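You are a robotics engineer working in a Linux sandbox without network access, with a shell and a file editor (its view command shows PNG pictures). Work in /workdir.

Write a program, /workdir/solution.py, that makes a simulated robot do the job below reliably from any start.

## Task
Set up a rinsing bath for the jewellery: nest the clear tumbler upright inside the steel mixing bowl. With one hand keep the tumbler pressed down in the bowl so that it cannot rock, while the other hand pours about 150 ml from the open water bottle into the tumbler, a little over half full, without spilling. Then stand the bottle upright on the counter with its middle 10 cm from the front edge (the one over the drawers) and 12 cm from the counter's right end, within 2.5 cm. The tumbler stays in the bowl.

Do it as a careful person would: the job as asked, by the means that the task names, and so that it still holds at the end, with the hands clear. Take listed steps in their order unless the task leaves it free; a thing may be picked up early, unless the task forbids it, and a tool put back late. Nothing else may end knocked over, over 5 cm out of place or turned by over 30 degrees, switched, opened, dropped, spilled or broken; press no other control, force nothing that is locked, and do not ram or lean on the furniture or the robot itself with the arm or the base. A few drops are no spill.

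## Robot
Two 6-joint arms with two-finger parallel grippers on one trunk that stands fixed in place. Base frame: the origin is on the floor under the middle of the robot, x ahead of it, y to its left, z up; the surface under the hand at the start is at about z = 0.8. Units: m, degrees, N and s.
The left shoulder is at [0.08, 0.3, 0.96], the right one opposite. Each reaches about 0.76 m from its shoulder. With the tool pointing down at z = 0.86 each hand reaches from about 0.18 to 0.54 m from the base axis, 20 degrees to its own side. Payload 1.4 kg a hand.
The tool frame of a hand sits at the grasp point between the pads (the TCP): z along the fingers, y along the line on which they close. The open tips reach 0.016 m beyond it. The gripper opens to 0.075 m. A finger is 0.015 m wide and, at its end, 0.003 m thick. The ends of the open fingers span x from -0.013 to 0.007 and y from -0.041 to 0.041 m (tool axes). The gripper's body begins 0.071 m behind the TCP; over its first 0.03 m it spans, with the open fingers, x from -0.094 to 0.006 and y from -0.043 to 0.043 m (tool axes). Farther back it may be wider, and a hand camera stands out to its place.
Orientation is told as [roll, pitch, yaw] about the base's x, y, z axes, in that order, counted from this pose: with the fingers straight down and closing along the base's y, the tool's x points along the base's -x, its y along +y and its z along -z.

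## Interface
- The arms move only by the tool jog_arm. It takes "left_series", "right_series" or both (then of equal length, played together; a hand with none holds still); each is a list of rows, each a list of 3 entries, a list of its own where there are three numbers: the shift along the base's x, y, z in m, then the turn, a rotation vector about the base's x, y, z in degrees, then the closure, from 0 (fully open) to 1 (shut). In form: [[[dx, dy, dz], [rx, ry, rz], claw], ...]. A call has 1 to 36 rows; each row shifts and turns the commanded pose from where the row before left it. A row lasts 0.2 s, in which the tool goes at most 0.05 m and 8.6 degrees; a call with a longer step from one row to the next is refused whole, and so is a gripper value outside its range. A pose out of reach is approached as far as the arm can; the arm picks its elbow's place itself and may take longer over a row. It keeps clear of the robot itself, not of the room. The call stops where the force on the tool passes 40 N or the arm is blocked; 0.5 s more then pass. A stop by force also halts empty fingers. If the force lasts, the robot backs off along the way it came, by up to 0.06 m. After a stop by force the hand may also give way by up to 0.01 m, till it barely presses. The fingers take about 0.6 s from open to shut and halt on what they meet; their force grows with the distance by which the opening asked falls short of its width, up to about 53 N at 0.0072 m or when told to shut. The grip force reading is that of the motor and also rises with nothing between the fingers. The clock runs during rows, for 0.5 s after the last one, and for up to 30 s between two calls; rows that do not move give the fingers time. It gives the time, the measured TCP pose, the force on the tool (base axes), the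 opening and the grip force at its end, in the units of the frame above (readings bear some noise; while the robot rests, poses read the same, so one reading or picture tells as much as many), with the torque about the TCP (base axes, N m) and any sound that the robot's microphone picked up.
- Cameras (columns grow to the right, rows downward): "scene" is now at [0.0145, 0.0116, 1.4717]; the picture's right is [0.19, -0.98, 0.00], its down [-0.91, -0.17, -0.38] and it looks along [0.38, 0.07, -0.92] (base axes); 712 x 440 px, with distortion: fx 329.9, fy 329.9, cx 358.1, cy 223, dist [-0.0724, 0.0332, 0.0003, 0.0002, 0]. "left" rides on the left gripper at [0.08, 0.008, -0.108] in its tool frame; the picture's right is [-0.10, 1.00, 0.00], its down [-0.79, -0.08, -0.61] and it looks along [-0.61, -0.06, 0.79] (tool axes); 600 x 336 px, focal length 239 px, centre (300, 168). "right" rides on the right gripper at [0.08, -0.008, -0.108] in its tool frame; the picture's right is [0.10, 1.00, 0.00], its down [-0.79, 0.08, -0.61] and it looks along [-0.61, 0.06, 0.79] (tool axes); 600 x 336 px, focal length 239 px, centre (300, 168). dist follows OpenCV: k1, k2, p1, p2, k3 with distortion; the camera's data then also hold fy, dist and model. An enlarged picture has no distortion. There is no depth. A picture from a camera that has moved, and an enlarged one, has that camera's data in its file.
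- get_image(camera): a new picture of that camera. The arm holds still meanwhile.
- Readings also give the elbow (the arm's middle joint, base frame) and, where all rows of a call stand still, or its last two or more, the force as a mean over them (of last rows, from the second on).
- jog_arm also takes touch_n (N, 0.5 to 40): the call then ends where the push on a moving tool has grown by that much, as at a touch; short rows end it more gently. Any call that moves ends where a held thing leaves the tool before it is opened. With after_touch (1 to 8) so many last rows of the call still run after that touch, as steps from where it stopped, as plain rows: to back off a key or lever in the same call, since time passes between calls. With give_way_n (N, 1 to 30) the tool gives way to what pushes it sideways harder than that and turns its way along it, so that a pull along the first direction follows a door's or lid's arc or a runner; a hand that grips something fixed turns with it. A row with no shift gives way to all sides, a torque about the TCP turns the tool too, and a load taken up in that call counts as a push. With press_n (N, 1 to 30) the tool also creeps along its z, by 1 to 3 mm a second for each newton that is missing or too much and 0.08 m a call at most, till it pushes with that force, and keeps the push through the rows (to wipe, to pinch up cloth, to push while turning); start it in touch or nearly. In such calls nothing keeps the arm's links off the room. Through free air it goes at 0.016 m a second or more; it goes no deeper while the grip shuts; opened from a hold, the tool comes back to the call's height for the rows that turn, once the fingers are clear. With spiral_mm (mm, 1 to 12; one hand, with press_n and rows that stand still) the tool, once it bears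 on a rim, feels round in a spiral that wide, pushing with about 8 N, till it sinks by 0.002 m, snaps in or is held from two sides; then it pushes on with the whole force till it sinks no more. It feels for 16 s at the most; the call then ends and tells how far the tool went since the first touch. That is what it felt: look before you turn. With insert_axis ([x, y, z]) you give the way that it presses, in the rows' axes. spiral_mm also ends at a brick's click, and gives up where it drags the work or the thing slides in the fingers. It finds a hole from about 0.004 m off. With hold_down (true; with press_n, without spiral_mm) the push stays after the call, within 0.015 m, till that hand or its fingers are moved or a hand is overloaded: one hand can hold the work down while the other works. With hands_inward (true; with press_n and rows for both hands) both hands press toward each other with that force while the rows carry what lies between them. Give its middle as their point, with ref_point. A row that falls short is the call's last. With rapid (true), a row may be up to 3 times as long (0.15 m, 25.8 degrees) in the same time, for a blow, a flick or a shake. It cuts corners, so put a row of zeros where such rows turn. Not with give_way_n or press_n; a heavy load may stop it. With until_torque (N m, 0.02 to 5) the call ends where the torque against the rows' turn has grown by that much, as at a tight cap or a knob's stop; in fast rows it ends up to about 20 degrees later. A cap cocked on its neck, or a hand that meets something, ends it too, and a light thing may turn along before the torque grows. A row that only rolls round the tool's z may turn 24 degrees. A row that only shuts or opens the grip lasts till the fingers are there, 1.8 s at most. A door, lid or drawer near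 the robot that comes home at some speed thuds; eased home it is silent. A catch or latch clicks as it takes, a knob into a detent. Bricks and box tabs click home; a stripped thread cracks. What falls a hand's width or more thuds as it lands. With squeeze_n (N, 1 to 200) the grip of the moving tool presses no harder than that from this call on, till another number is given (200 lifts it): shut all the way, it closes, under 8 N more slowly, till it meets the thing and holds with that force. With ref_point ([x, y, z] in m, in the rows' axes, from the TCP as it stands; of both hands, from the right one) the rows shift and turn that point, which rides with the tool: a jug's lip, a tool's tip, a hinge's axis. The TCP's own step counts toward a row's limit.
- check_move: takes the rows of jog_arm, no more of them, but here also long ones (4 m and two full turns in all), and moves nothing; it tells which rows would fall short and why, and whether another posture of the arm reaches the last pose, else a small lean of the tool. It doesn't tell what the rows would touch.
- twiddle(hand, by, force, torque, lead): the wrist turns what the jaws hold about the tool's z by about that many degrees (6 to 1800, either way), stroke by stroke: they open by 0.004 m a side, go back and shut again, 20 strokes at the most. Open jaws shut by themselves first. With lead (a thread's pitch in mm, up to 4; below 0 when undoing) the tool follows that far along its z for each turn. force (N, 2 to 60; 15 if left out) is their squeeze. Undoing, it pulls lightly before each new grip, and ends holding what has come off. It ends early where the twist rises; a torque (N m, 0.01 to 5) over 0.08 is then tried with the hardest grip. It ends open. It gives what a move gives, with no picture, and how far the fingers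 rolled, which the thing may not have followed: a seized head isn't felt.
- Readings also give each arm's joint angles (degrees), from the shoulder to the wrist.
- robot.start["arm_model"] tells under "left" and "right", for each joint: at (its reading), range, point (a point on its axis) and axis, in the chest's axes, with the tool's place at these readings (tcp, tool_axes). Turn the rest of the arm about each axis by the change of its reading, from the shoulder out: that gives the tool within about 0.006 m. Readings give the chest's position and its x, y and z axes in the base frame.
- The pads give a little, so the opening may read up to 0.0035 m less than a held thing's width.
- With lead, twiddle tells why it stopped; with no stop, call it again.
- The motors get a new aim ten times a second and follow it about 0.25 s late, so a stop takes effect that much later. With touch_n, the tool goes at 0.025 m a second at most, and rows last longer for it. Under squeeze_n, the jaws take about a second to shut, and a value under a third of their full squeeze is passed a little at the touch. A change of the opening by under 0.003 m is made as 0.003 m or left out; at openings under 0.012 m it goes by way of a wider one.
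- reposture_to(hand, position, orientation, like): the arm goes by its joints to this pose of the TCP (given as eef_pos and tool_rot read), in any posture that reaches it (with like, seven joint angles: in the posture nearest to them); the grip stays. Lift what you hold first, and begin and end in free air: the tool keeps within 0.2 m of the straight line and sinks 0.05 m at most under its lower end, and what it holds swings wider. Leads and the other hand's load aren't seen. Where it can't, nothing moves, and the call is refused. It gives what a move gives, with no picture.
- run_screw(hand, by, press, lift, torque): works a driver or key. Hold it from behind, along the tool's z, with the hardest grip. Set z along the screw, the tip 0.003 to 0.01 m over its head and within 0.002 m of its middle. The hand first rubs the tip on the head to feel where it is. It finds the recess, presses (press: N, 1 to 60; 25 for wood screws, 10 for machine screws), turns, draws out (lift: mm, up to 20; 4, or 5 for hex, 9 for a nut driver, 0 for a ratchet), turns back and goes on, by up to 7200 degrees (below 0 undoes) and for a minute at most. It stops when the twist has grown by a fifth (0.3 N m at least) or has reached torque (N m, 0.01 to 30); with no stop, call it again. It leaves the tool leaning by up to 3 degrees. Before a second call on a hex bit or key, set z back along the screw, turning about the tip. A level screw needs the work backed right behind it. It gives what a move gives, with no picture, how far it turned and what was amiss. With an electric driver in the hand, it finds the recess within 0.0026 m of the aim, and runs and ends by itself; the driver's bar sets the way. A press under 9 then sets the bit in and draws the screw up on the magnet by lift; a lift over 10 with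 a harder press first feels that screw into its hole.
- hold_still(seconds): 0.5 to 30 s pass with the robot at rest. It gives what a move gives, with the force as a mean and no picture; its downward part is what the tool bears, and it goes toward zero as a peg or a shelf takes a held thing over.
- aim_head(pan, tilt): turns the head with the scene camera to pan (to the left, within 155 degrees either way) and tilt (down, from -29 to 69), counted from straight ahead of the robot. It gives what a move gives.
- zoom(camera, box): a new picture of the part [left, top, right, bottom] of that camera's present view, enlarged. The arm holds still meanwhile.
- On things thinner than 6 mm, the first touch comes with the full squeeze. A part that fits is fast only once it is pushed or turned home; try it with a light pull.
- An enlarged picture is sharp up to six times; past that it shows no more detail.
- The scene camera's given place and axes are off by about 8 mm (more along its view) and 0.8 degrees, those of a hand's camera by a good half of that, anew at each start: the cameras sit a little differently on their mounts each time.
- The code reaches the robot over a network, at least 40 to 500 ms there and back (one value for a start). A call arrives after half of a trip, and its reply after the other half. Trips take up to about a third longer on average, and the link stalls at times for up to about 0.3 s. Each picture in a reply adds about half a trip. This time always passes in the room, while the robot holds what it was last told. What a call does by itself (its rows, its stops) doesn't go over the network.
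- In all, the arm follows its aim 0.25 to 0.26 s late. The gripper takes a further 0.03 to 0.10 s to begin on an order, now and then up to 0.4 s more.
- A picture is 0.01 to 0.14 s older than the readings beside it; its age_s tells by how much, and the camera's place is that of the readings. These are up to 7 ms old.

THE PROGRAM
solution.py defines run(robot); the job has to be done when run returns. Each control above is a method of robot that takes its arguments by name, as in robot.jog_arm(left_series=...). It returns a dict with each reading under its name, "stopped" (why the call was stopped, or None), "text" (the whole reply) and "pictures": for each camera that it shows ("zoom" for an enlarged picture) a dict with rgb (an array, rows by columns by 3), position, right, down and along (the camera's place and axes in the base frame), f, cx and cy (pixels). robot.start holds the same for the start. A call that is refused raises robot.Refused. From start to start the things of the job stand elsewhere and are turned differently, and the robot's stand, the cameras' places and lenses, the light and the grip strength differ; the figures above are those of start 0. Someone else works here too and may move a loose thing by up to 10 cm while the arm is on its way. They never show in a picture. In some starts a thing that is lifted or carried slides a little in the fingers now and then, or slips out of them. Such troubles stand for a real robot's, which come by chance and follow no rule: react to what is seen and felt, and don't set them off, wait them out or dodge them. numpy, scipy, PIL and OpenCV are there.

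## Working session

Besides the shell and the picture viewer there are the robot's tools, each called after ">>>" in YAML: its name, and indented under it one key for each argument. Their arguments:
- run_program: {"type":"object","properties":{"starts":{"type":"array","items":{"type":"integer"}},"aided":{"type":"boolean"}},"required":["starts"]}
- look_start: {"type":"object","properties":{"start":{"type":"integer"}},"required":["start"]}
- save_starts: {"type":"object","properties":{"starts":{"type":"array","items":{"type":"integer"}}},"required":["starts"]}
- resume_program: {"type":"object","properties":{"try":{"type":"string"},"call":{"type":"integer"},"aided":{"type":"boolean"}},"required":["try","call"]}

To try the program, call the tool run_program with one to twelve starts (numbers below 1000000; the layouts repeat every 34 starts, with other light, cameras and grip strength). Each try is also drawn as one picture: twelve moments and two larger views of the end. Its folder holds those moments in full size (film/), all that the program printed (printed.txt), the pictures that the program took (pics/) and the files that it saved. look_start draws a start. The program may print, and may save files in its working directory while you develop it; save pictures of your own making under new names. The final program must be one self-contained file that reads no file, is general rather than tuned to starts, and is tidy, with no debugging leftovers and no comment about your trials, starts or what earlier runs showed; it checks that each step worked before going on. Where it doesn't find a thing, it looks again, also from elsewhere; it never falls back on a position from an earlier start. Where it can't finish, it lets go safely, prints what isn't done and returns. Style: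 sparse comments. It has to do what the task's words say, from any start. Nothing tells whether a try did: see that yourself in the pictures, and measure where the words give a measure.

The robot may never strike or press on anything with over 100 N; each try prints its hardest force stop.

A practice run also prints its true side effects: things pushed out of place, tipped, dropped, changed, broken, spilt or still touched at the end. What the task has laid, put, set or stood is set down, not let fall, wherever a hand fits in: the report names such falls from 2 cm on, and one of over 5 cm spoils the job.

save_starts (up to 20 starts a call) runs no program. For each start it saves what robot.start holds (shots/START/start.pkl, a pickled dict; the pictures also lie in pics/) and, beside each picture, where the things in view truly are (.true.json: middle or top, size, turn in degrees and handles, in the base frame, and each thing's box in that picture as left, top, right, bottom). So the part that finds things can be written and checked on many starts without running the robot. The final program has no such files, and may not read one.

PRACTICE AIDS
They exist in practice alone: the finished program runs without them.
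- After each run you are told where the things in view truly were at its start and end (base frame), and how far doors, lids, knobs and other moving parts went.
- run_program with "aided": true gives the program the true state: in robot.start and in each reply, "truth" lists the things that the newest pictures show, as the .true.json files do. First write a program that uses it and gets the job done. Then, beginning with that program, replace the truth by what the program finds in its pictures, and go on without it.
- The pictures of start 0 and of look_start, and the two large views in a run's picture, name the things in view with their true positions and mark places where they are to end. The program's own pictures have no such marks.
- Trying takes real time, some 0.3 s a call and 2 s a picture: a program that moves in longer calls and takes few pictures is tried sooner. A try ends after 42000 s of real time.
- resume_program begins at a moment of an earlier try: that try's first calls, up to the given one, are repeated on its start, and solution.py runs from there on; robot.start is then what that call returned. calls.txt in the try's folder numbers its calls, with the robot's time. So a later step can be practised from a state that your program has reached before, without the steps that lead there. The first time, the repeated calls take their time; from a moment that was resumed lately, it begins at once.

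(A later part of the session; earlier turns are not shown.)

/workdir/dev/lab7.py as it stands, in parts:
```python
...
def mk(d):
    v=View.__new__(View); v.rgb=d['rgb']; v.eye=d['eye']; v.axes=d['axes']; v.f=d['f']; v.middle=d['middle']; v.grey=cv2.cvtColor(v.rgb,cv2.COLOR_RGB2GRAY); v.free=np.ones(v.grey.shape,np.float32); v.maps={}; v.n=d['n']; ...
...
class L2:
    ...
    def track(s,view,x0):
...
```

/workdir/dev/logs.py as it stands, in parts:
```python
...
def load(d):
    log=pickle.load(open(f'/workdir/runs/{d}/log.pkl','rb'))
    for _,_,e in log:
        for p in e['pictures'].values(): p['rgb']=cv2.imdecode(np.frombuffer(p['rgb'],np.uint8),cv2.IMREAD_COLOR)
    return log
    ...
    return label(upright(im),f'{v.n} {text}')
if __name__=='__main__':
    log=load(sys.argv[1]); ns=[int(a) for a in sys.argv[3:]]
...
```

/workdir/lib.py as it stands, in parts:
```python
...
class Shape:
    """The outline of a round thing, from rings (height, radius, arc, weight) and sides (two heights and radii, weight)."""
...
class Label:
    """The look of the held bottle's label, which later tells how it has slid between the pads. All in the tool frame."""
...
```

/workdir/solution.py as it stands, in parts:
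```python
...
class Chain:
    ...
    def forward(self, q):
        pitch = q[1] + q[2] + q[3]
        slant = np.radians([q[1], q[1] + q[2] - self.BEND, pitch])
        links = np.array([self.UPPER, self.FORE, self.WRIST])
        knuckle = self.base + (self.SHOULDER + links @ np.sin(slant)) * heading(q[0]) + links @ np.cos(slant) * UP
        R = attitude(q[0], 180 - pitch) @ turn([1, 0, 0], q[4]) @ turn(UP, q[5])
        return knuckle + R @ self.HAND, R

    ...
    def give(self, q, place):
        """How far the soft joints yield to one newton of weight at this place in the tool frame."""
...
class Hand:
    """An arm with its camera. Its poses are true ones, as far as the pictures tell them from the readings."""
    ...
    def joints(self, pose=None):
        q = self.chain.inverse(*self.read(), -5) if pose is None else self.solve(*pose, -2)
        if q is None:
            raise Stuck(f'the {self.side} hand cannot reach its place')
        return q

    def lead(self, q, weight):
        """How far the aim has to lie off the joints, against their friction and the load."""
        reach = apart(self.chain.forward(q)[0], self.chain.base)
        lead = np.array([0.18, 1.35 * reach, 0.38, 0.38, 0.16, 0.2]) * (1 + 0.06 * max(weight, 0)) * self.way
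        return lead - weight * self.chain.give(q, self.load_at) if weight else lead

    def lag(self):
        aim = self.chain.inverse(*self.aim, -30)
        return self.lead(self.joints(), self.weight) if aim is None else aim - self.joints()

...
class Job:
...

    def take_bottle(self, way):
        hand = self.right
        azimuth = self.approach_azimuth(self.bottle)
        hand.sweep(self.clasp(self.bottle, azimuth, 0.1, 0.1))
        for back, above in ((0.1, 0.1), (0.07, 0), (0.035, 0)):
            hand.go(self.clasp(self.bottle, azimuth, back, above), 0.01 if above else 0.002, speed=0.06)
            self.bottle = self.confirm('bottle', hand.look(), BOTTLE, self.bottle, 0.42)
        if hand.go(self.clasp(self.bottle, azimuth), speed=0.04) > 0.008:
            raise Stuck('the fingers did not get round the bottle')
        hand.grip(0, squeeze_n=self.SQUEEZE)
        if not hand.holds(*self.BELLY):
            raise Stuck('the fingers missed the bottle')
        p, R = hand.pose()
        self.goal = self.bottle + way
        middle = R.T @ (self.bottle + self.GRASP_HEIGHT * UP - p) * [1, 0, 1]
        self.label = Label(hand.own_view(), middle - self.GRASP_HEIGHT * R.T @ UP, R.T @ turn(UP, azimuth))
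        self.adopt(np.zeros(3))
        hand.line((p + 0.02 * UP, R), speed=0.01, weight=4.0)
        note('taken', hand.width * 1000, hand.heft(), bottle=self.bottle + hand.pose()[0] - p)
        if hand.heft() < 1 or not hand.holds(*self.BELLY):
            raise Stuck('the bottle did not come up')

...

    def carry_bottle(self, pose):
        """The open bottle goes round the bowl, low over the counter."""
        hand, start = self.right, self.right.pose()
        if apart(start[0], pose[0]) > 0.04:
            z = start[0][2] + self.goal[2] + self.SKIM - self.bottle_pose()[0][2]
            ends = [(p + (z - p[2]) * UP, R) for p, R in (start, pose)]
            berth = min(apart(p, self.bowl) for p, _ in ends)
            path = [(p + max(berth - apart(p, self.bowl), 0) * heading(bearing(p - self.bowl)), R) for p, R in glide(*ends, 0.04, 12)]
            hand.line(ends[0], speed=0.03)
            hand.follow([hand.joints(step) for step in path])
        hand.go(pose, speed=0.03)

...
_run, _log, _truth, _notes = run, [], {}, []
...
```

View /workdir/view/a.png

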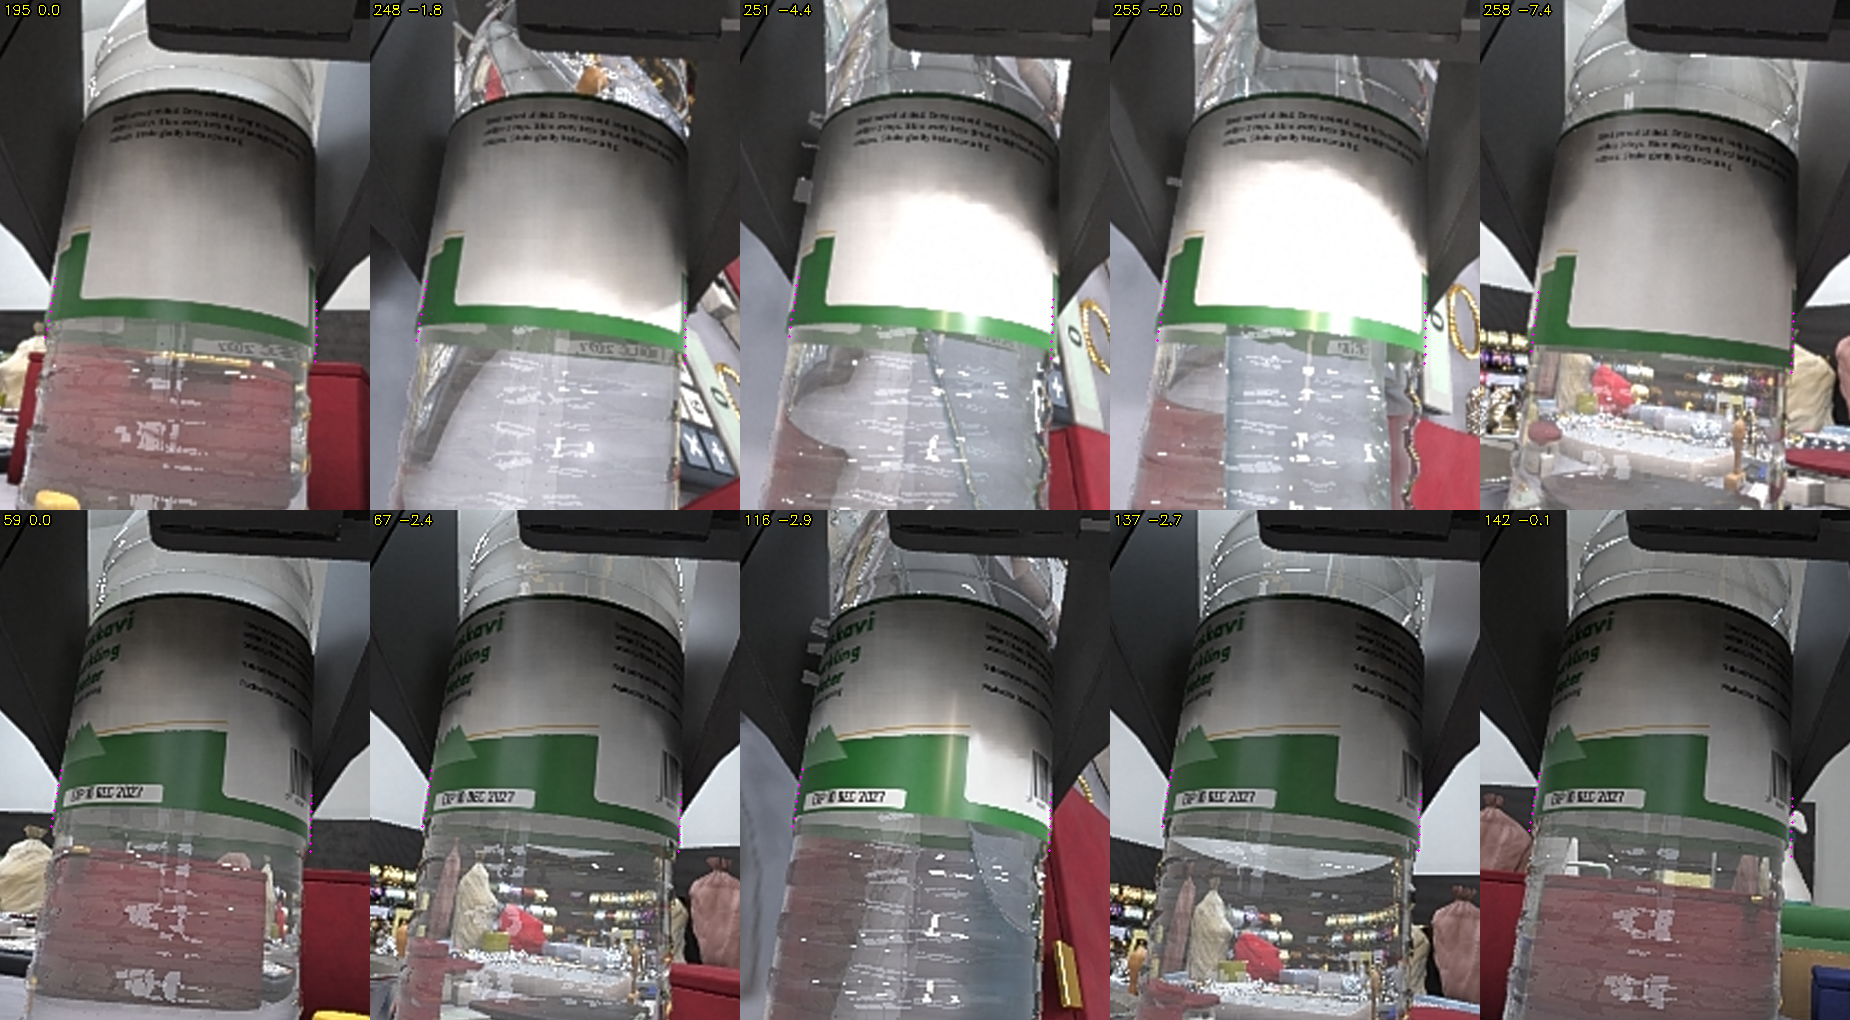

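```bash
cd /workdir; cat > dev/lab8.py <<'E'
import sys; sys.path[:0]=['/workdir/dev']
import lab7; from lab7 import *
VAR=eval(sys.argv[1]); out={k:[] for k in range(len(VAR))}
for d in sys.argv[2:]:
    for g in pickle.load(open(f'/tmp/lab_{d}.pkl','rb')):
        vs=[mk(v) for v in g['views']]
        if len(vs)<8: continue
        old=Label(vs[0],g['foot'],g['frame']); X=[old.track(v) for v in vs[1:]]
        print(d,vs[0].n)
        for k,(top,W,arc,blur) in enumerate(VAR):
            lab7.FL=Shape([],[(0.058,0.032,(0.058+top)/2,0.032,1),((0.06+top)/2,0.032,top,0.032,1)])
            L=L2(vs[0],g['foot'],g['frame'],W,arc,blur); R=[L.track(v,np.r_[x,0,0]) for v,x in zip(vs[1:],X)]; r=np.array([a[0][2] for a in R])
            out[k]+=list(np.abs(r[1:-1]-np.median([r[:-2],r[1:-1],r[2:]],0))); print('  ',VAR[k],' '.join(f'{a:5.1f}' for a in r),np.round(L.off[[1,4]]*1000,1),flush=True)
for k in out: print(VAR[k],np.sqrt(np.mean(np.square(out[k]))).round(2),np.max(out[k]).round(1))
E
V="[(.072,.15,44,1.2),(.085,.3,44,1.2),(.1,.3,44,1.2),(.1,.6,44,1.2),(.085,.3,44,.8)]"
timeout 570 python dev/lab8.py "$V" 015_start1024 015_start1032 015_start1026 > /tmp/a.txt & timeout 570 python dev/lab8.py "$V" 015_start1033 014_start30 015_start1028 > /tmp/b.txt; wait; cat /tmp/a.txt /tmp/b.txt
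```

```text
015_start1024 93
   (0.072, 0.15, 44, 1.2)  -0.2   0.2   0.6   0.6  -2.4  -1.9  -1.4  -2.7  -3.0  -3.4  -3.6 [-0.4  0.2]
   (0.085, 0.3, 44, 1.2)  -0.6  -0.1  -0.3  -0.4  -2.6  -2.6  -3.2  -3.6  -3.3  -3.8  -3.8 [-1.8  0.1]
   (0.1, 0.3, 44, 1.2)  -0.7  -0.0   0.1  -0.1  -2.0  -2.0  -3.2  -3.3  -3.0  -3.4  -3.3 [-1.6  0. ]
   (0.1, 0.6, 44, 1.2)  -0.6   0.2   0.1  -0.1  -2.4  -2.1  -3.2  -3.2  -3.0  -3.4  -3.3 [-1.6  0. ]
   (0.085, 0.3, 44, 0.8)  -0.5  -0.1  -0.1  -0.3  -2.4  -2.6  -2.8  -3.4  -3.2  -3.6  -3.6 [-1.8  0.1]
015_start1032 60
   (0.072, 0.15, 44, 1.2)  -1.7  -1.2  -1.2  -1.3  -1.4  -1.5  -2.2  -2.3  -2.0  -6.7  -7.6  -6.8  -6.5  -7.3  -9.5 [-0.2  0.2]
   (0.085, 0.3, 44, 1.2)  -1.7  -1.3  -1.7  -1.8  -1.8  -1.7  -2.3  -2.4  -2.0  -7.0  -7.6  -7.0  -5.4  -7.3  -8.9 [-0.7  0.2]
   (0.1, 0.3, 44, 1.2)  -1.9  -1.2  -1.4  -1.4  -1.9  -1.5  -1.8  -2.2  -1.7  -6.7  -7.5  -6.9  -5.7  -6.9  -8.4 [-0.6  0.2]
   (0.1, 0.6, 44, 1.2)  -2.0  -1.2  -1.3  -1.3  -2.0  -1.6  -1.6  -2.1  -1.6  -7.0  -7.7  -7.0  -6.0  -7.3  -8.9 [-0.6  0.2]
   (0.085, 0.3, 44, 0.8)  -1.6  -1.2  -1.5  -1.5  -1.4  -1.7  -2.1  -2.1  -2.0  -6.7  -7.1  -6.7  -5.8  -7.0  -8.6 [-0.7  0.2]
015_start1026 59
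   (0.072, 0.15, 44, 1.2)  -2.2  -2.4  -2.3  -2.0  -2.2  -2.4  -2.3  -2.1  -2.4  -2.4  -0.7 [2.3 0.3]
   (0.085, 0.3, 44, 1.2)  -2.1  -2.2  -2.2  -1.7  -1.8  -2.1  -1.8  -1.8  -2.0  -2.1  -0.5 [2.4 0.3]
   (0.1, 0.3, 44, 1.2)  -2.8  -2.1  -2.5  -2.3  -2.8  -2.2  -2.5  -2.2  -2.8  -2.9  -1.1 [2.3 0.2]
   (0.1, 0.6, 44, 1.2)  -2.8  -2.0  -2.6  -2.4  -3.4  -2.2  -2.6  -2.4  -2.8  -3.1  -0.6 [2.3 0.2]
   (0.085, 0.3, 44, 0.8)  -2.0  -2.0  -1.9  -1.8  -1.6  -1.8  -1.7  -1.5  -2.0  -2.0  -0.7 [2.4 0.3]
(0.072, 0.15, 44, 1.2) 0.21 0.7
(0.085, 0.3, 44, 1.2) 0.33 1.5
(0.1, 0.3, 44, 1.2) 0.33 1.1
(0.1, 0.6, 44, 1.2) 0.36 1.0
(0.085, 0.3, 44, 0.8) 0.2 0.9
015_start1033 88
   (0.072, 0.15, 44, 1.2)  -1.6  -2.0  -1.8  -2.1  -2.0  -5.5  -8.7  -8.2  -7.5  -7.1  -7.2 [1.3 0.4]
   (0.085, 0.3, 44, 1.2)  -1.4  -1.7  -1.7  -1.8  -2.0  -5.5  -8.8  -8.6  -7.0  -7.1  -7.6 [1.6 0.4]
   (0.1, 0.3, 44, 1.2)  -1.8  -1.6  -1.4  -1.3  -2.2  -5.4  -8.4  -8.0  -6.9  -6.9  -7.3 [1.5 0.4]
   (0.1, 0.6, 44, 1.2)  -1.7  -1.4  -1.2  -1.2  -2.1  -5.6  -8.5  -8.3  -6.9  -6.9  -7.1 [1.5 0.4]
   (0.085, 0.3, 44, 0.8)  -1.4  -1.5  -1.5  -1.5  -1.8  -5.0  -8.2  -7.9  -6.8  -7.0  -7.4 [1.6 0.4]
014_start30 195
   (0.072, 0.15, 44, 1.2)  -1.3  -2.2  -2.5  -2.6  -1.4  -3.9  -4.4  -4.6  -6.3  -8.1  -8.9  -5.8  -6.2 [1.  0.1]
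   (0.085, 0.3, 44, 1.2)  -0.9  -1.1  -1.3  -1.0  -1.4  -1.9  -2.2  -4.9  -6.4  -8.6  -7.7  -6.3  -5.2 [0.8 0.2]
   (0.1, 0.3, 44, 1.2)  -0.3  -0.5  -0.2   0.5  -0.2  -0.9   0.1   1.1  -3.2  -2.0  -2.8  -2.6  -2.5 [4.2 1.3]
   (0.1, 0.6, 44, 1.2)  -0.1  -0.4  -0.5   0.4  -0.6  -1.1  -0.8  -0.3  -3.2  -1.6  -2.8  -2.0  -3.1 [4.2 1.3]
   (0.085, 0.3, 44, 0.8)  -0.5  -0.5  -0.7  -0.6  -0.7  -1.6  -2.0  -2.6  -5.8  -7.4  -7.2  -5.6  -5.0 [0.8 0.2]
015_start1028 58
   (0.072, 0.15, 44, 1.2)  -1.0  -0.7  -1.1  -1.4  -0.9  -1.4  -1.1  -1.7  -0.7  -1.5  -0.7 [1.3 0.2]
   (0.085, 0.3, 44, 1.2)  -0.7  -0.3  -0.9  -1.1  -0.5  -1.3  -0.7  -1.2  -0.9  -1.1  -0.4 [1.3 0.2]
   (0.1, 0.3, 44, 1.2)  -1.3  -0.9  -1.1  -1.2  -0.1  -1.1  -1.1  -1.4  -0.1  -0.7  -0.2 [1.6 0.2]
   (0.1, 0.6, 44, 1.2)  -1.3  -0.9  -1.1  -1.1   0.1  -1.0  -1.2  -1.3  -0.0  -1.5  -0.1 [1.6 0.2]
   (0.085, 0.3, 44, 0.8)  -0.6  -0.3  -0.4  -1.2  -0.3  -1.1  -0.8  -1.2  -0.8  -0.8  -0.4 [1.3 0.2]
(0.072, 0.15, 44, 1.2) 0.41 1.3
(0.085, 0.3, 44, 1.2) 0.29 0.9
(0.1, 0.3, 44, 1.2) 0.48 1.2
(0.1, 0.6, 44, 1.2) 0.62 1.5
(0.085, 0.3, 44, 0.8) 0.25 0.8
```

```bash
cd /workdir; cat > dev/replay.py <<'E'
"replay a dev run's own solution.py against its log; prints the felt load after each loaded move"
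import sys,importlib.util,inspect; sys.path[:0]=['/workdir/dev']
from logs import *
def replay(d,hook):
    log=load(d); sp=importlib.util.spec_from_file_location('s',f'/workdir/runs/{d}/solution.py'); m=importlib.util.module_from_spec(sp); sp.loader.exec_module(m)
    class R:
        class Refused(Exception): pass
        start=log[0][2]; i=0
        def __getattr__(s,name):
            def f(**kw):
                R.i+=1; n,k,e=log[R.i]; assert n==name,(R.i,n,name); return e
            return f
    hook(m,R); m._run(R()); return m
def hook(m,R):
    f0=m.Hand.follow
    def follow(s,path,weight=None,rest=1):
        path=list(path); f0(s,path,weight,rest)
        if s.side=='right' and s.weight>0:
            fn=[f.function for f in inspect.stack()[1:6] if hasattr(m.Job,f.function)][0]
            if fn in('carry_bottle','take_bottle'):
                q=s.joints(); g=s.chain.give(q,s.load_at); print(f'{R.i}:{(s.lead(q,0)-s.lag())@g/(g@g):.1f}/{s.weight:.1f}/{(s.chain.forward(q)[0][2]-s.chain.forward(path[-1])[0][2])*1000:.0f}',end=' ')
    m.Hand.follow=follow; m.print=lambda *a:None
if __name__=='__main__':
    for d in sys.argv[1:]:
        print(d,end=' ')
        try: replay(d,hook)
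        except AssertionError as e: print('DIVERGED',e)
        print(flush=True)
E
python dev/replay.py 015_start1023 015_start1026 015_start1027 015_start1028 015_start1033 > /tmp/a.txt 2>&1 & python dev/replay.py 015_start1030 015_start1032 015_start1036 015_start1024 015_start1029 > /tmp/b.txt 2>&1; wait; cat /tmp/a.txt /tmp/b.txt
```

```text
015_start1023 61:5.5/4.0/-8 62:5.1/5.5/1 63:5.0/5.5/-1 64:4.8/5.5/2 138:3.8/3.8/1 139:3.5/3.8/1 140:3.4/3.8/2 141:3.4/3.8/-1 143:3.8/3.8/-1 
015_start1026 60:5.5/4.0/-9 61:5.3/5.5/2 62:4.8/5.5/-2 63:4.8/5.5/3 64:5.2/5.5/-3 65:5.2/5.5/4 66:4.9/5.5/1 138:3.6/3.6/1 139:3.6/3.6/2 140:3.7/3.6/-2 141:3.7/3.6/2 143:3.6/3.6/-2 144:3.3/3.6/-2 145:3.9/3.6/3 146:3.3/3.6/-2 
015_start1027 61:5.7/4.0/-10 62:5.4/5.7/2 63:5.2/5.7/-3 64:5.5/5.7/3 65:5.0/5.7/1 138:3.5/3.8/-2 139:3.5/3.8/1 140:3.8/3.8/-4 141:3.9/3.8/4 142:3.7/3.8/-2 143:3.6/3.8/-1 145:3.8/3.8/-0 
015_start1028 59:5.3/4.0/-13 60:4.6/5.3/3 61:5.1/5.3/-3 62:4.8/5.3/1 63:4.9/5.3/2 137:3.5/3.9/-1 138:3.4/3.9/0 139:3.4/3.9/1 140:3.5/3.9/0 142:3.9/3.9/-2 143:3.5/3.9/0 
015_start1033 58:3.0/4.0/12 59:1.4/3.0/6 60:3.0/3.0/-8 61:4.3/3.0/-15 62:4.4/3.0/1 65:5.1/3.0/0 66:5.2/3.0/-12 67:5.1/3.0/0 69:4.7/3.0/-5 70:4.9/3.0/1 89:5.5/4.0/-10 90:5.1/5.5/2 91:5.2/5.5/-2 92:5.3/5.5/1 155:4.0/4.0/2 156:3.3/4.0/4 157:3.1/4.0/-1 159:3.7/4.0/-2 160:3.4/4.0/2 161:3.4/4.0/-1 179:3.8/4.0/4 180:3.7/3.8/1 181:3.6/3.8/-1 182:3.8/3.8/1 197:3.5/3.8/1 198:3.4/3.8/1 199:3.6/3.8/-0 201:3.5/3.8/-2 202:3.3/3.8/3 203:3.4/3.8/-3 204:3.7/3.8/1 
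015_start1030 60:5.7/4.0/-11 61:5.4/5.7/2 62:5.2/5.7/-2 63:5.3/5.7/2 64:5.3/5.7/1 137:3.8/3.9/-0 138:3.7/3.9/2 139:4.0/3.9/-4 140:3.8/3.9/7 141:4.0/3.9/-5 142:3.9/3.9/1 144:3.8/3.9/-1 
015_start1032 61:5.5/4.0/-8 62:5.0/5.5/0 63:4.9/5.5/-2 64:5.2/5.5/4 65:5.0/5.5/0 168:3.6/3.6/2 169:2.9/3.6/1 170:3.0/3.6/-0 172:3.2/3.6/-1 
015_start1036 76:5.6/4.0/-10 77:5.0/5.6/2 78:4.8/5.6/-2 79:4.8/5.6/1 152:3.7/3.9/1 153:3.3/3.9/1 154:3.6/3.9/-0 156:3.8/3.9/-1 
015_start1024 76:5.3/4.0/-7 94:5.3/4.0/-10 95:4.9/5.3/2 96:4.8/5.3/-5 97:4.9/5.3/4 98:5.0/5.3/-1 174:2.8/3.1/-0 175:2.9/3.1/-2 176:2.9/3.1/1 178:3.0/3.1/-1 198:3.3/4.0/10 200:2.9/3.3/0 202:2.5/3.3/-1 
015_start1029 61:1.7/4.0/24 62:3.4/1.7/-18 63:4.5/1.7/-5 64:4.6/1.7/-1 67:4.6/1.7/-13 68:4.7/1.7/-7 69:4.3/1.7/-5 70:4.2/1.7/-2 72:4.6/1.7/-7 73:4.5/1.7/-4 74:4.4/1.7/-5 75:4.3/1.7/-5 99:5.6/4.0/-8 100:4.9/5.6/1 101:5.5/5.6/-1 102:5.1/5.6/2 162:4.5/4.5/-1 163:4.7/4.5/-1 164:4.6/4.5/2 166:4.2/4.5/-3 167:4.8/4.5/-0 187:4.6/4.0/-6 207:5.0/4.0/-6 208:4.0/5.0/0 283:3.2/3.6/2 284:3.1/3.6/-2 285:3.7/3.6/-2 286:4.0/3.6/0 288:3.5/3.6/-1 
```

```bash
cd /workdir; ls; cat build.sh; wc -l src/*; cat src/a_kin.py src/c_arm.py
```

```text
build.sh
dev
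final.py
lib.py
pics
runs
shots
solution.py
src
src_v1
src_v2
start0
view
#!/bin/bash
cd /workdir; cat src/*.py > /tmp/full.py; grep -v '^ *note(' /tmp/full.py > final.py
(cat /tmp/full.py; echo; echo; echo 'def note(*a, **k): pass') > lib.py
if [ "$1" = final ]; then cp final.py solution.py; else cat /tmp/full.py dev/tail.py > solution.py; fi
python -c "import solution, final"
   91 src/a_kin.py
  307 src/b_see.py
  246 src/c_arm.py
  481 src/d_job.py
 1125 total
"""Nest the tumbler in the bowl, pour 150 ml into it while it is held down, and stand the bottle at its place."""
import contextlib
import copy

import cv2
import numpy as np
from scipy.ndimage import maximum_filter
from scipy.optimize import least_squares
from scipy.spatial.transform import Rotation as Rot

UP = np.array([0.0, 0.0, 1.0])
TOOL_DOWN = np.diag([-1.0, 1.0, -1.0])
COUNTER, CLEAR = 0.8, 1.07


class Stuck(Exception):
    pass


def turn(axis, degrees):
    return Rot.from_rotvec(degrees * np.asarray(axis, float), degrees=True).as_matrix()


def rotvec(R):
    return Rot.from_matrix(R).as_rotvec(degrees=True)


def unit(v):
    return v / np.linalg.norm(v)


def heading(degrees):
    return np.array([np.cos(np.radians(degrees)), np.sin(np.radians(degrees)), 0.0])


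def bearing(v):
    return np.degrees(np.arctan2(v[1], v[0]))


def apart(a, b):
    return np.hypot(a[0] - b[0], a[1] - b[1])


def attitude(azimuth, lean):
    """Tool axes with the fingers leaning out from straight down (0) toward level (90)."""
    return turn(UP, azimuth) @ turn([0, 1, 0], -lean) @ TOOL_DOWN


class Chain:
    """An arm's kinematics. Its joints are azimuth, shoulder, elbow, wrist pitch, swing and roll, in degrees."""
    SHOULDER, UPPER, FORE, BEND, WRIST = 0.02, 0.264, 0.2522, 13.76, 0.074
    HAND = np.array([0.044, 0, 0.1663])
    LOW, HIGH = np.array([-140, -85, 20, -85, -85, -112]), np.array([140, 115, 170, 85, 85, 112])
    STIFFNESS = np.radians([80, 80, 80, 10, 10, 10])

    def __init__(self, base):
        self.base = np.array(base, float)

    def forward(self, q):
        pitch = q[1] + q[2] + q[3]
        slant = np.radians([q[1], q[1] + q[2] - self.BEND, pitch])
        links = np.array([self.UPPER, self.FORE, self.WRIST])
        knuckle = self.base + (self.SHOULDER + links @ np.sin(slant)) * heading(q[0]) + links @ np.cos(slant) * UP
        R = attitude(q[0], 180 - pitch) @ turn([1, 0, 0], q[4]) @ turn(UP, q[5])
        return knuckle + R @ self.HAND, R

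    def inverse(self, p, R, margin=0):
        knuckle = p - R @ self.HAND - self.base
        azimuth = bearing(knuckle)
        out = heading(azimuth)
        pitch = np.degrees(np.arctan2(R[:, 2] @ out, R[2, 2])) % 360
        local = attitude(azimuth, 180 - pitch).T @ R
        swing, roll = np.degrees([np.arctan2(-local[1, 2], local[2, 2]), np.arctan2(-local[0, 1], local[0, 0])])
        r = knuckle @ out - self.SHOULDER - self.WRIST * np.sin(np.radians(pitch))
        h = knuckle[2] - self.WRIST * np.cos(np.radians(pitch))
        c = (r * r + h * h - self.UPPER ** 2 - self.FORE ** 2) / (2 * self.UPPER * self.FORE)
        if abs(c) > 1:
            return None
        fold = np.arccos(c)
        upper = np.degrees(np.arctan2(r, h) - np.arctan2(self.FORE * np.sin(fold), self.UPPER + self.FORE * c))
        elbow = np.degrees(fold) + self.BEND
        q = np.array([azimuth, upper, elbow, pitch - upper - elbow, swing, roll])
        return q if np.all((q >= self.LOW + margin) & (q <= self.HIGH - margin)) else None

    def give(self, q, place):
        """How far the soft joints yield to one newton of weight at this place in the tool frame."""
        def height(angles):
            p, R = self.forward(angles)
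            return (p + R @ place)[2]
        level = height(q)
        return np.array([level - height(q + 0.01 * e) for e in np.eye(6)]) / np.radians(0.01) / self.STIFFNESS


def eased(n):
    u = np.linspace(0, 1, n + 1)[1:]
    return u - np.sin(2 * np.pi * u) / (2 * np.pi) * min(1, 8 / n)


def between(a, b, u):
    return a[0] + u * (b[0] - a[0]), turn(rotvec(b[1] @ a[1].T), u) @ a[1]


def glide(a, b, speed, spin):
    """Poses on a straight way, one for each row, with a soft start and end."""
    seconds = max(np.linalg.norm(b[0] - a[0]) / speed, np.linalg.norm(rotvec(b[1] @ a[1].T)) / spin)
    return [between(a, b, u) for u in eased(2 + int(seconds / 0.2))]


class Hand:
    """An arm with its camera. Its poses are true ones, as far as the pictures tell them from the readings."""
    PIVOT = np.array([0.04, 0.0, -0.1])
    OPEN = 0.075

    def __init__(self, robot, side, readings):
        self.robot, self.side, self.readings = robot, side, readings
        model = robot.start['arm_model'][side]['point']
        self.chain = Chain(np.add(robot.start['chest position'], [model[0][0], model[0][1], model[1][2]]))
        self.aim = p, R = self.read()
        self.listed_mount = R.T @ (np.array(robot.start['pictures'][side]['position']) - p)
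        self.mount, self.skew = self.listed_mount, np.eye(3)
        self.claw, self.weight, self.load_at, self.way = 0.0, 0.0, np.zeros(3), np.zeros(6)

    @property
    def width(self):
        return self.readings[self.side + '_gripper_width']

    def read(self):
        angles = self.readings[self.side + '_tool_rot']
        return np.array(self.readings[self.side + '_eef_pos']), Rot.from_euler('xyz', angles, degrees=True).as_matrix() @ TOOL_DOWN

    def true(self, p, R):
        return p + R @ (self.PIVOT - self.skew @ self.PIVOT), R @ self.skew

    def pose(self):
        return self.true(*self.read())

    def solve(self, p, R, margin=0):
        R = R @ self.skew.T
        return self.chain.inverse(p - R @ (self.PIVOT - self.skew @ self.PIVOT), R, margin)

    def reaches(self, poses, margin=3):
        return all(self.solve(*pose, margin) is not None for pose in poses)

    def joints(self, pose=None):
        q = self.chain.inverse(*self.read(), -5) if pose is None else self.solve(*pose, -2)
        if q is None:
            raise Stuck(f'the {self.side} hand cannot reach its place')
        return q

    def lead(self, q, weight):
        """How far the aim has to lie off the joints, against their friction and the load."""
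        reach = apart(self.chain.forward(q)[0], self.chain.base)
        lead = np.array([0.18, 1.35 * reach, 0.38, 0.38, 0.16, 0.2]) * (1 + 0.06 * max(weight, 0)) * self.way
        return lead - weight * self.chain.give(q, self.load_at) if weight else lead

    def lag(self):
        aim = self.chain.inverse(*self.aim, -30)
        return self.lead(self.joints(), self.weight) if aim is None else aim - self.joints()

    def send(self, poses, rest=1, **options):
        """Jog through these commanded poses. The robot keeps its aim between calls, so it is tracked here."""
        aims = [self.aim]
        for pose in poses:
            last = aims[-1]
            n = 1 + int(max(np.linalg.norm(pose[0] - last[0]) / 0.048, np.linalg.norm(rotvec(pose[1] @ last[1].T)) / 8.4))
            aims += [between(last, pose, (k + 1) / n) for k in range(n)]
        aims += [aims[-1]] * rest
        for i in range(0, len(aims) - 1, 36):
            part = aims[i:i + 37]
            rows = [[(b[0] - a[0]).tolist(), rotvec(b[1] @ a[1].T).tolist(), self.claw] for a, b in zip(part, part[1:])]
            reply = self.robot.jog_arm(**{self.side + '_series': rows}, **options)
            self.readings.update(reply)
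            self.aim = self.read() if reply['stopped'] else part[-1]
            if reply['stopped']:
                raise Stuck(f'the {self.side} hand was stopped: {reply["stopped"]}')
            if 'out of reach' in reply['text']:
                self.anchor()

    def anchor(self):
        """Reckon the robot's aim anew from where the hand has come to rest."""
        q = self.joints()
        self.aim = self.chain.forward(q + self.lead(q, self.weight))

    def follow(self, path, weight=None, rest=1):
        """Run along a path of joint angles; the load may change on the way. What the lead does not explain fades out."""
        path = [self.joints()] + list(path)
        weight = self.weight if weight is None else weight
        extra = self.lag() - self.lead(path[0], self.weight)
        limit, memory = (2.5, 40) if weight > 0 else (0.8, 2)
        kept, aims = np.clip(extra, -limit, limit), []
        for k, q in enumerate(path[1:], 1):
            u = k / (len(path) - 1)
            self.way = np.clip(self.way + (q - path[k - 1]) / 0.12, -1, 1)
            rest_of_lag = kept * np.exp(-np.abs(q - path[0]) / memory) + (extra - kept) * (1 - u)
            aims.append(self.chain.forward(q + self.lead(q, self.weight + u * (weight - self.weight)) + rest_of_lag))
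        self.weight = weight
        self.send(aims, rest)

    def line(self, pose, speed=0.08, spin=25, **how):
        self.follow([self.joints(step) for step in glide(self.pose(), pose, speed, spin)], **how)

    def go(self, pose, within=0.002, **how):
        """A straight move with corrections. Returns how far off the hand ended."""
        self.line(pose, **how)
        for k in range(4):
            p, R = self.pose()
            short, askew = np.linalg.norm(p - pose[0]), np.linalg.norm(rotvec(R @ pose[1].T))
            if k == 3 or short < within and askew < 400 * within:
                note('      go', k, short * 1000, askew)
                return short
            self.line(pose)

    def sweep(self, pose):
        """A move in free air, by the joints."""
        start, end = self.joints(), self.joints(pose)
        self.follow([start + u * (end - start) for u in eased(3 + int(np.abs(end - start).max() / 3))])
        note('      swept', np.linalg.norm(self.pose()[0] - pose[0]) * 1000, np.abs(self.joints() - end).max())
        if np.linalg.norm(self.pose()[0] - pose[0]) > 0.012:
            self.anchor()

    def rise(self, z):
        """Straight up, leaning out only as far as the wrist needs."""
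        p, R = self.pose()
        axis, lean, path = heading(bearing(p - self.chain.base) + 90), 0, []
        for u in eased(3 + int(max(z - p[2], 0) / 0.015)):
            place = p + u * max(z - p[2], 0) * UP
            while lean < 60 and not self.reaches([(place, turn(axis, -lean) @ R)], 1):
                lean += 1
            path.append(self.joints((place, turn(axis, -lean) @ R)))
        self.follow(path)

    def bear(self, weight):
        """Take up or put off a load, or press (below zero), without leaving the pose."""
        self.follow([self.joints()] * (3 + int(2 * abs(weight - self.weight))), weight)

    def heft(self):
        """A rough weight of the load, from how the joints lag."""
        q = self.joints()
        give = self.chain.give(q, self.load_at)
        self.weight = max((self.lead(q, 0) - self.lag()) @ give / (give @ give), 0.01)
        return self.weight

    def weigh(self, aim, strokes=12):
        """The load in newtons, from how the hand sags and tips. Strokes from both sides cancel the joints' friction."""
        loads = []
        for sign in [1, -1] * (strokes // 2):
            start, far = self.chain.inverse(*self.aim, -30), aim + sign * np.array([0, 2, 2, 2.5, 0, 0])
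            self.send([self.chain.forward(a + u * (b - a)) for a, b in ((start, far), (far, aim)) for u in eased(5)], 2)
            self.way = -sign * np.array([0, 1, 1, 1, 0, 0])
            q = self.joints()
            give = self.chain.give(q, self.load_at)
            for gauge in (self.chain.give(q, np.zeros(3)) * self.chain.STIFFNESS, np.array([0, 1, 1, 1, 0, 0])):
                loads.append(gauge @ (q - aim) / (gauge @ give))
        self.weight = np.mean(loads)
        note('    weigh', np.mean(loads[::2]), np.mean(loads[1::2]))
        return self.weight

    def holds(self, thinnest, thickest):
        return self.claw == 1 and thinnest < self.width < thickest

    def grip(self, width, **options):
        self.claw = float(np.clip(1 - width / self.OPEN, 0, 1))
        self.send([], 3, **options)
        return self.width

    def picture(self, box=None):
        reply = self.robot.get_image(camera=self.side) if box is None else self.robot.zoom(camera=self.side, box=box)
        view = View(reply['pictures'][self.side if box is None else 'zoom'])
        view.read, view.width = self.read(), self.width
        view.lens = view.axes @ view.read[1]
        return view

    def own_view(self):
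        """A picture with its camera given in the tool frame."""
        view = self.picture()
        view.eye, view.axes = self.mount, view.lens
        return view

    def place_camera(self, view):
        tcp, tool = self.true(*view.read)
        view.eye, view.axes = tcp + tool @ self.mount, view.lens @ tool.T
        hide_gripper(view, tcp, tool, view.width)

    def level(self, views, reach, firmness):
        """Correct the tool's axes by the straight edges of the room."""
        for view in views:
            self.place_camera(view)
        scores = [squareness(view) for view in views]

        def score(turns, blur=0.0):
            return sum(s(turns, blur) for s in scores) - firmness * (turns ** 2).sum(-1)
        grid = lattice(*[around(reach, 1.25)] * 3)
        twist, _ = climb(score, grid[np.argmax(score(grid, 0.01))], 0.6)
        self.skew = self.skew @ turn(twist @ views[0].lens, 1)
        for view in views:
            self.place_camera(view)

    def calibrate(self, views):
        """Find from pictures of the open fingers and the room where the camera sits and how the tool truly points."""
        scores = [finger_fit(view, self.listed_mount) for view in views]

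        def score(shifts):
            return sum(s(shifts) for s in scores)
        grid = lattice(*[around(0.014, 0.002)] * 3)
        self.mount = self.listed_mount + climb(score, grid[np.argmax(score(grid))], 0.001)[0]
        self.level(views, 8.75, 0.2)

    def look(self):
        view = self.picture()
        self.level([view], 2.5, 8)
        return view

    def close_up(self, view, target, radius):
        """An enlarged picture of a target in a view that has just been taken."""
        size = np.array(view.grey.shape[::-1])
        half = np.clip(view.f * radius / np.linalg.norm(target - view.eye), 30, size[1] / 2 - 1) * size / size[1]
        middle = np.clip(view.project(target), half, size - half)
        close = self.picture([int(v) for v in np.r_[middle - half, middle + half]])
        self.place_camera(close)
        return close

    def face(self, target, distance, lean):
        """Look at a target from about this far, so that it shows below the fingers."""
        azimuth = bearing(target - self.chain.base)
        for lean in range(lean, 70, 2):
            R = attitude(azimuth, lean)
            pose = target - distance * attitude(azimuth, lean + 19)[:, 2] - R @ self.mount, R
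            if self.reaches([pose]):
                self.sweep(pose)
                return self.look()
        raise Stuck(f'the {self.side} hand cannot get a view')

    def watch(self, target):
        """Look at a target from high up by the shoulder, so that it shows between the fingers."""
        azimuth = bearing(target - self.chain.base)
        self.sweep((self.chain.base * [1, 1, 0] + 0.21 * heading(azimuth) + CLEAR * UP, attitude(azimuth, 18)))
        return self.look()
```

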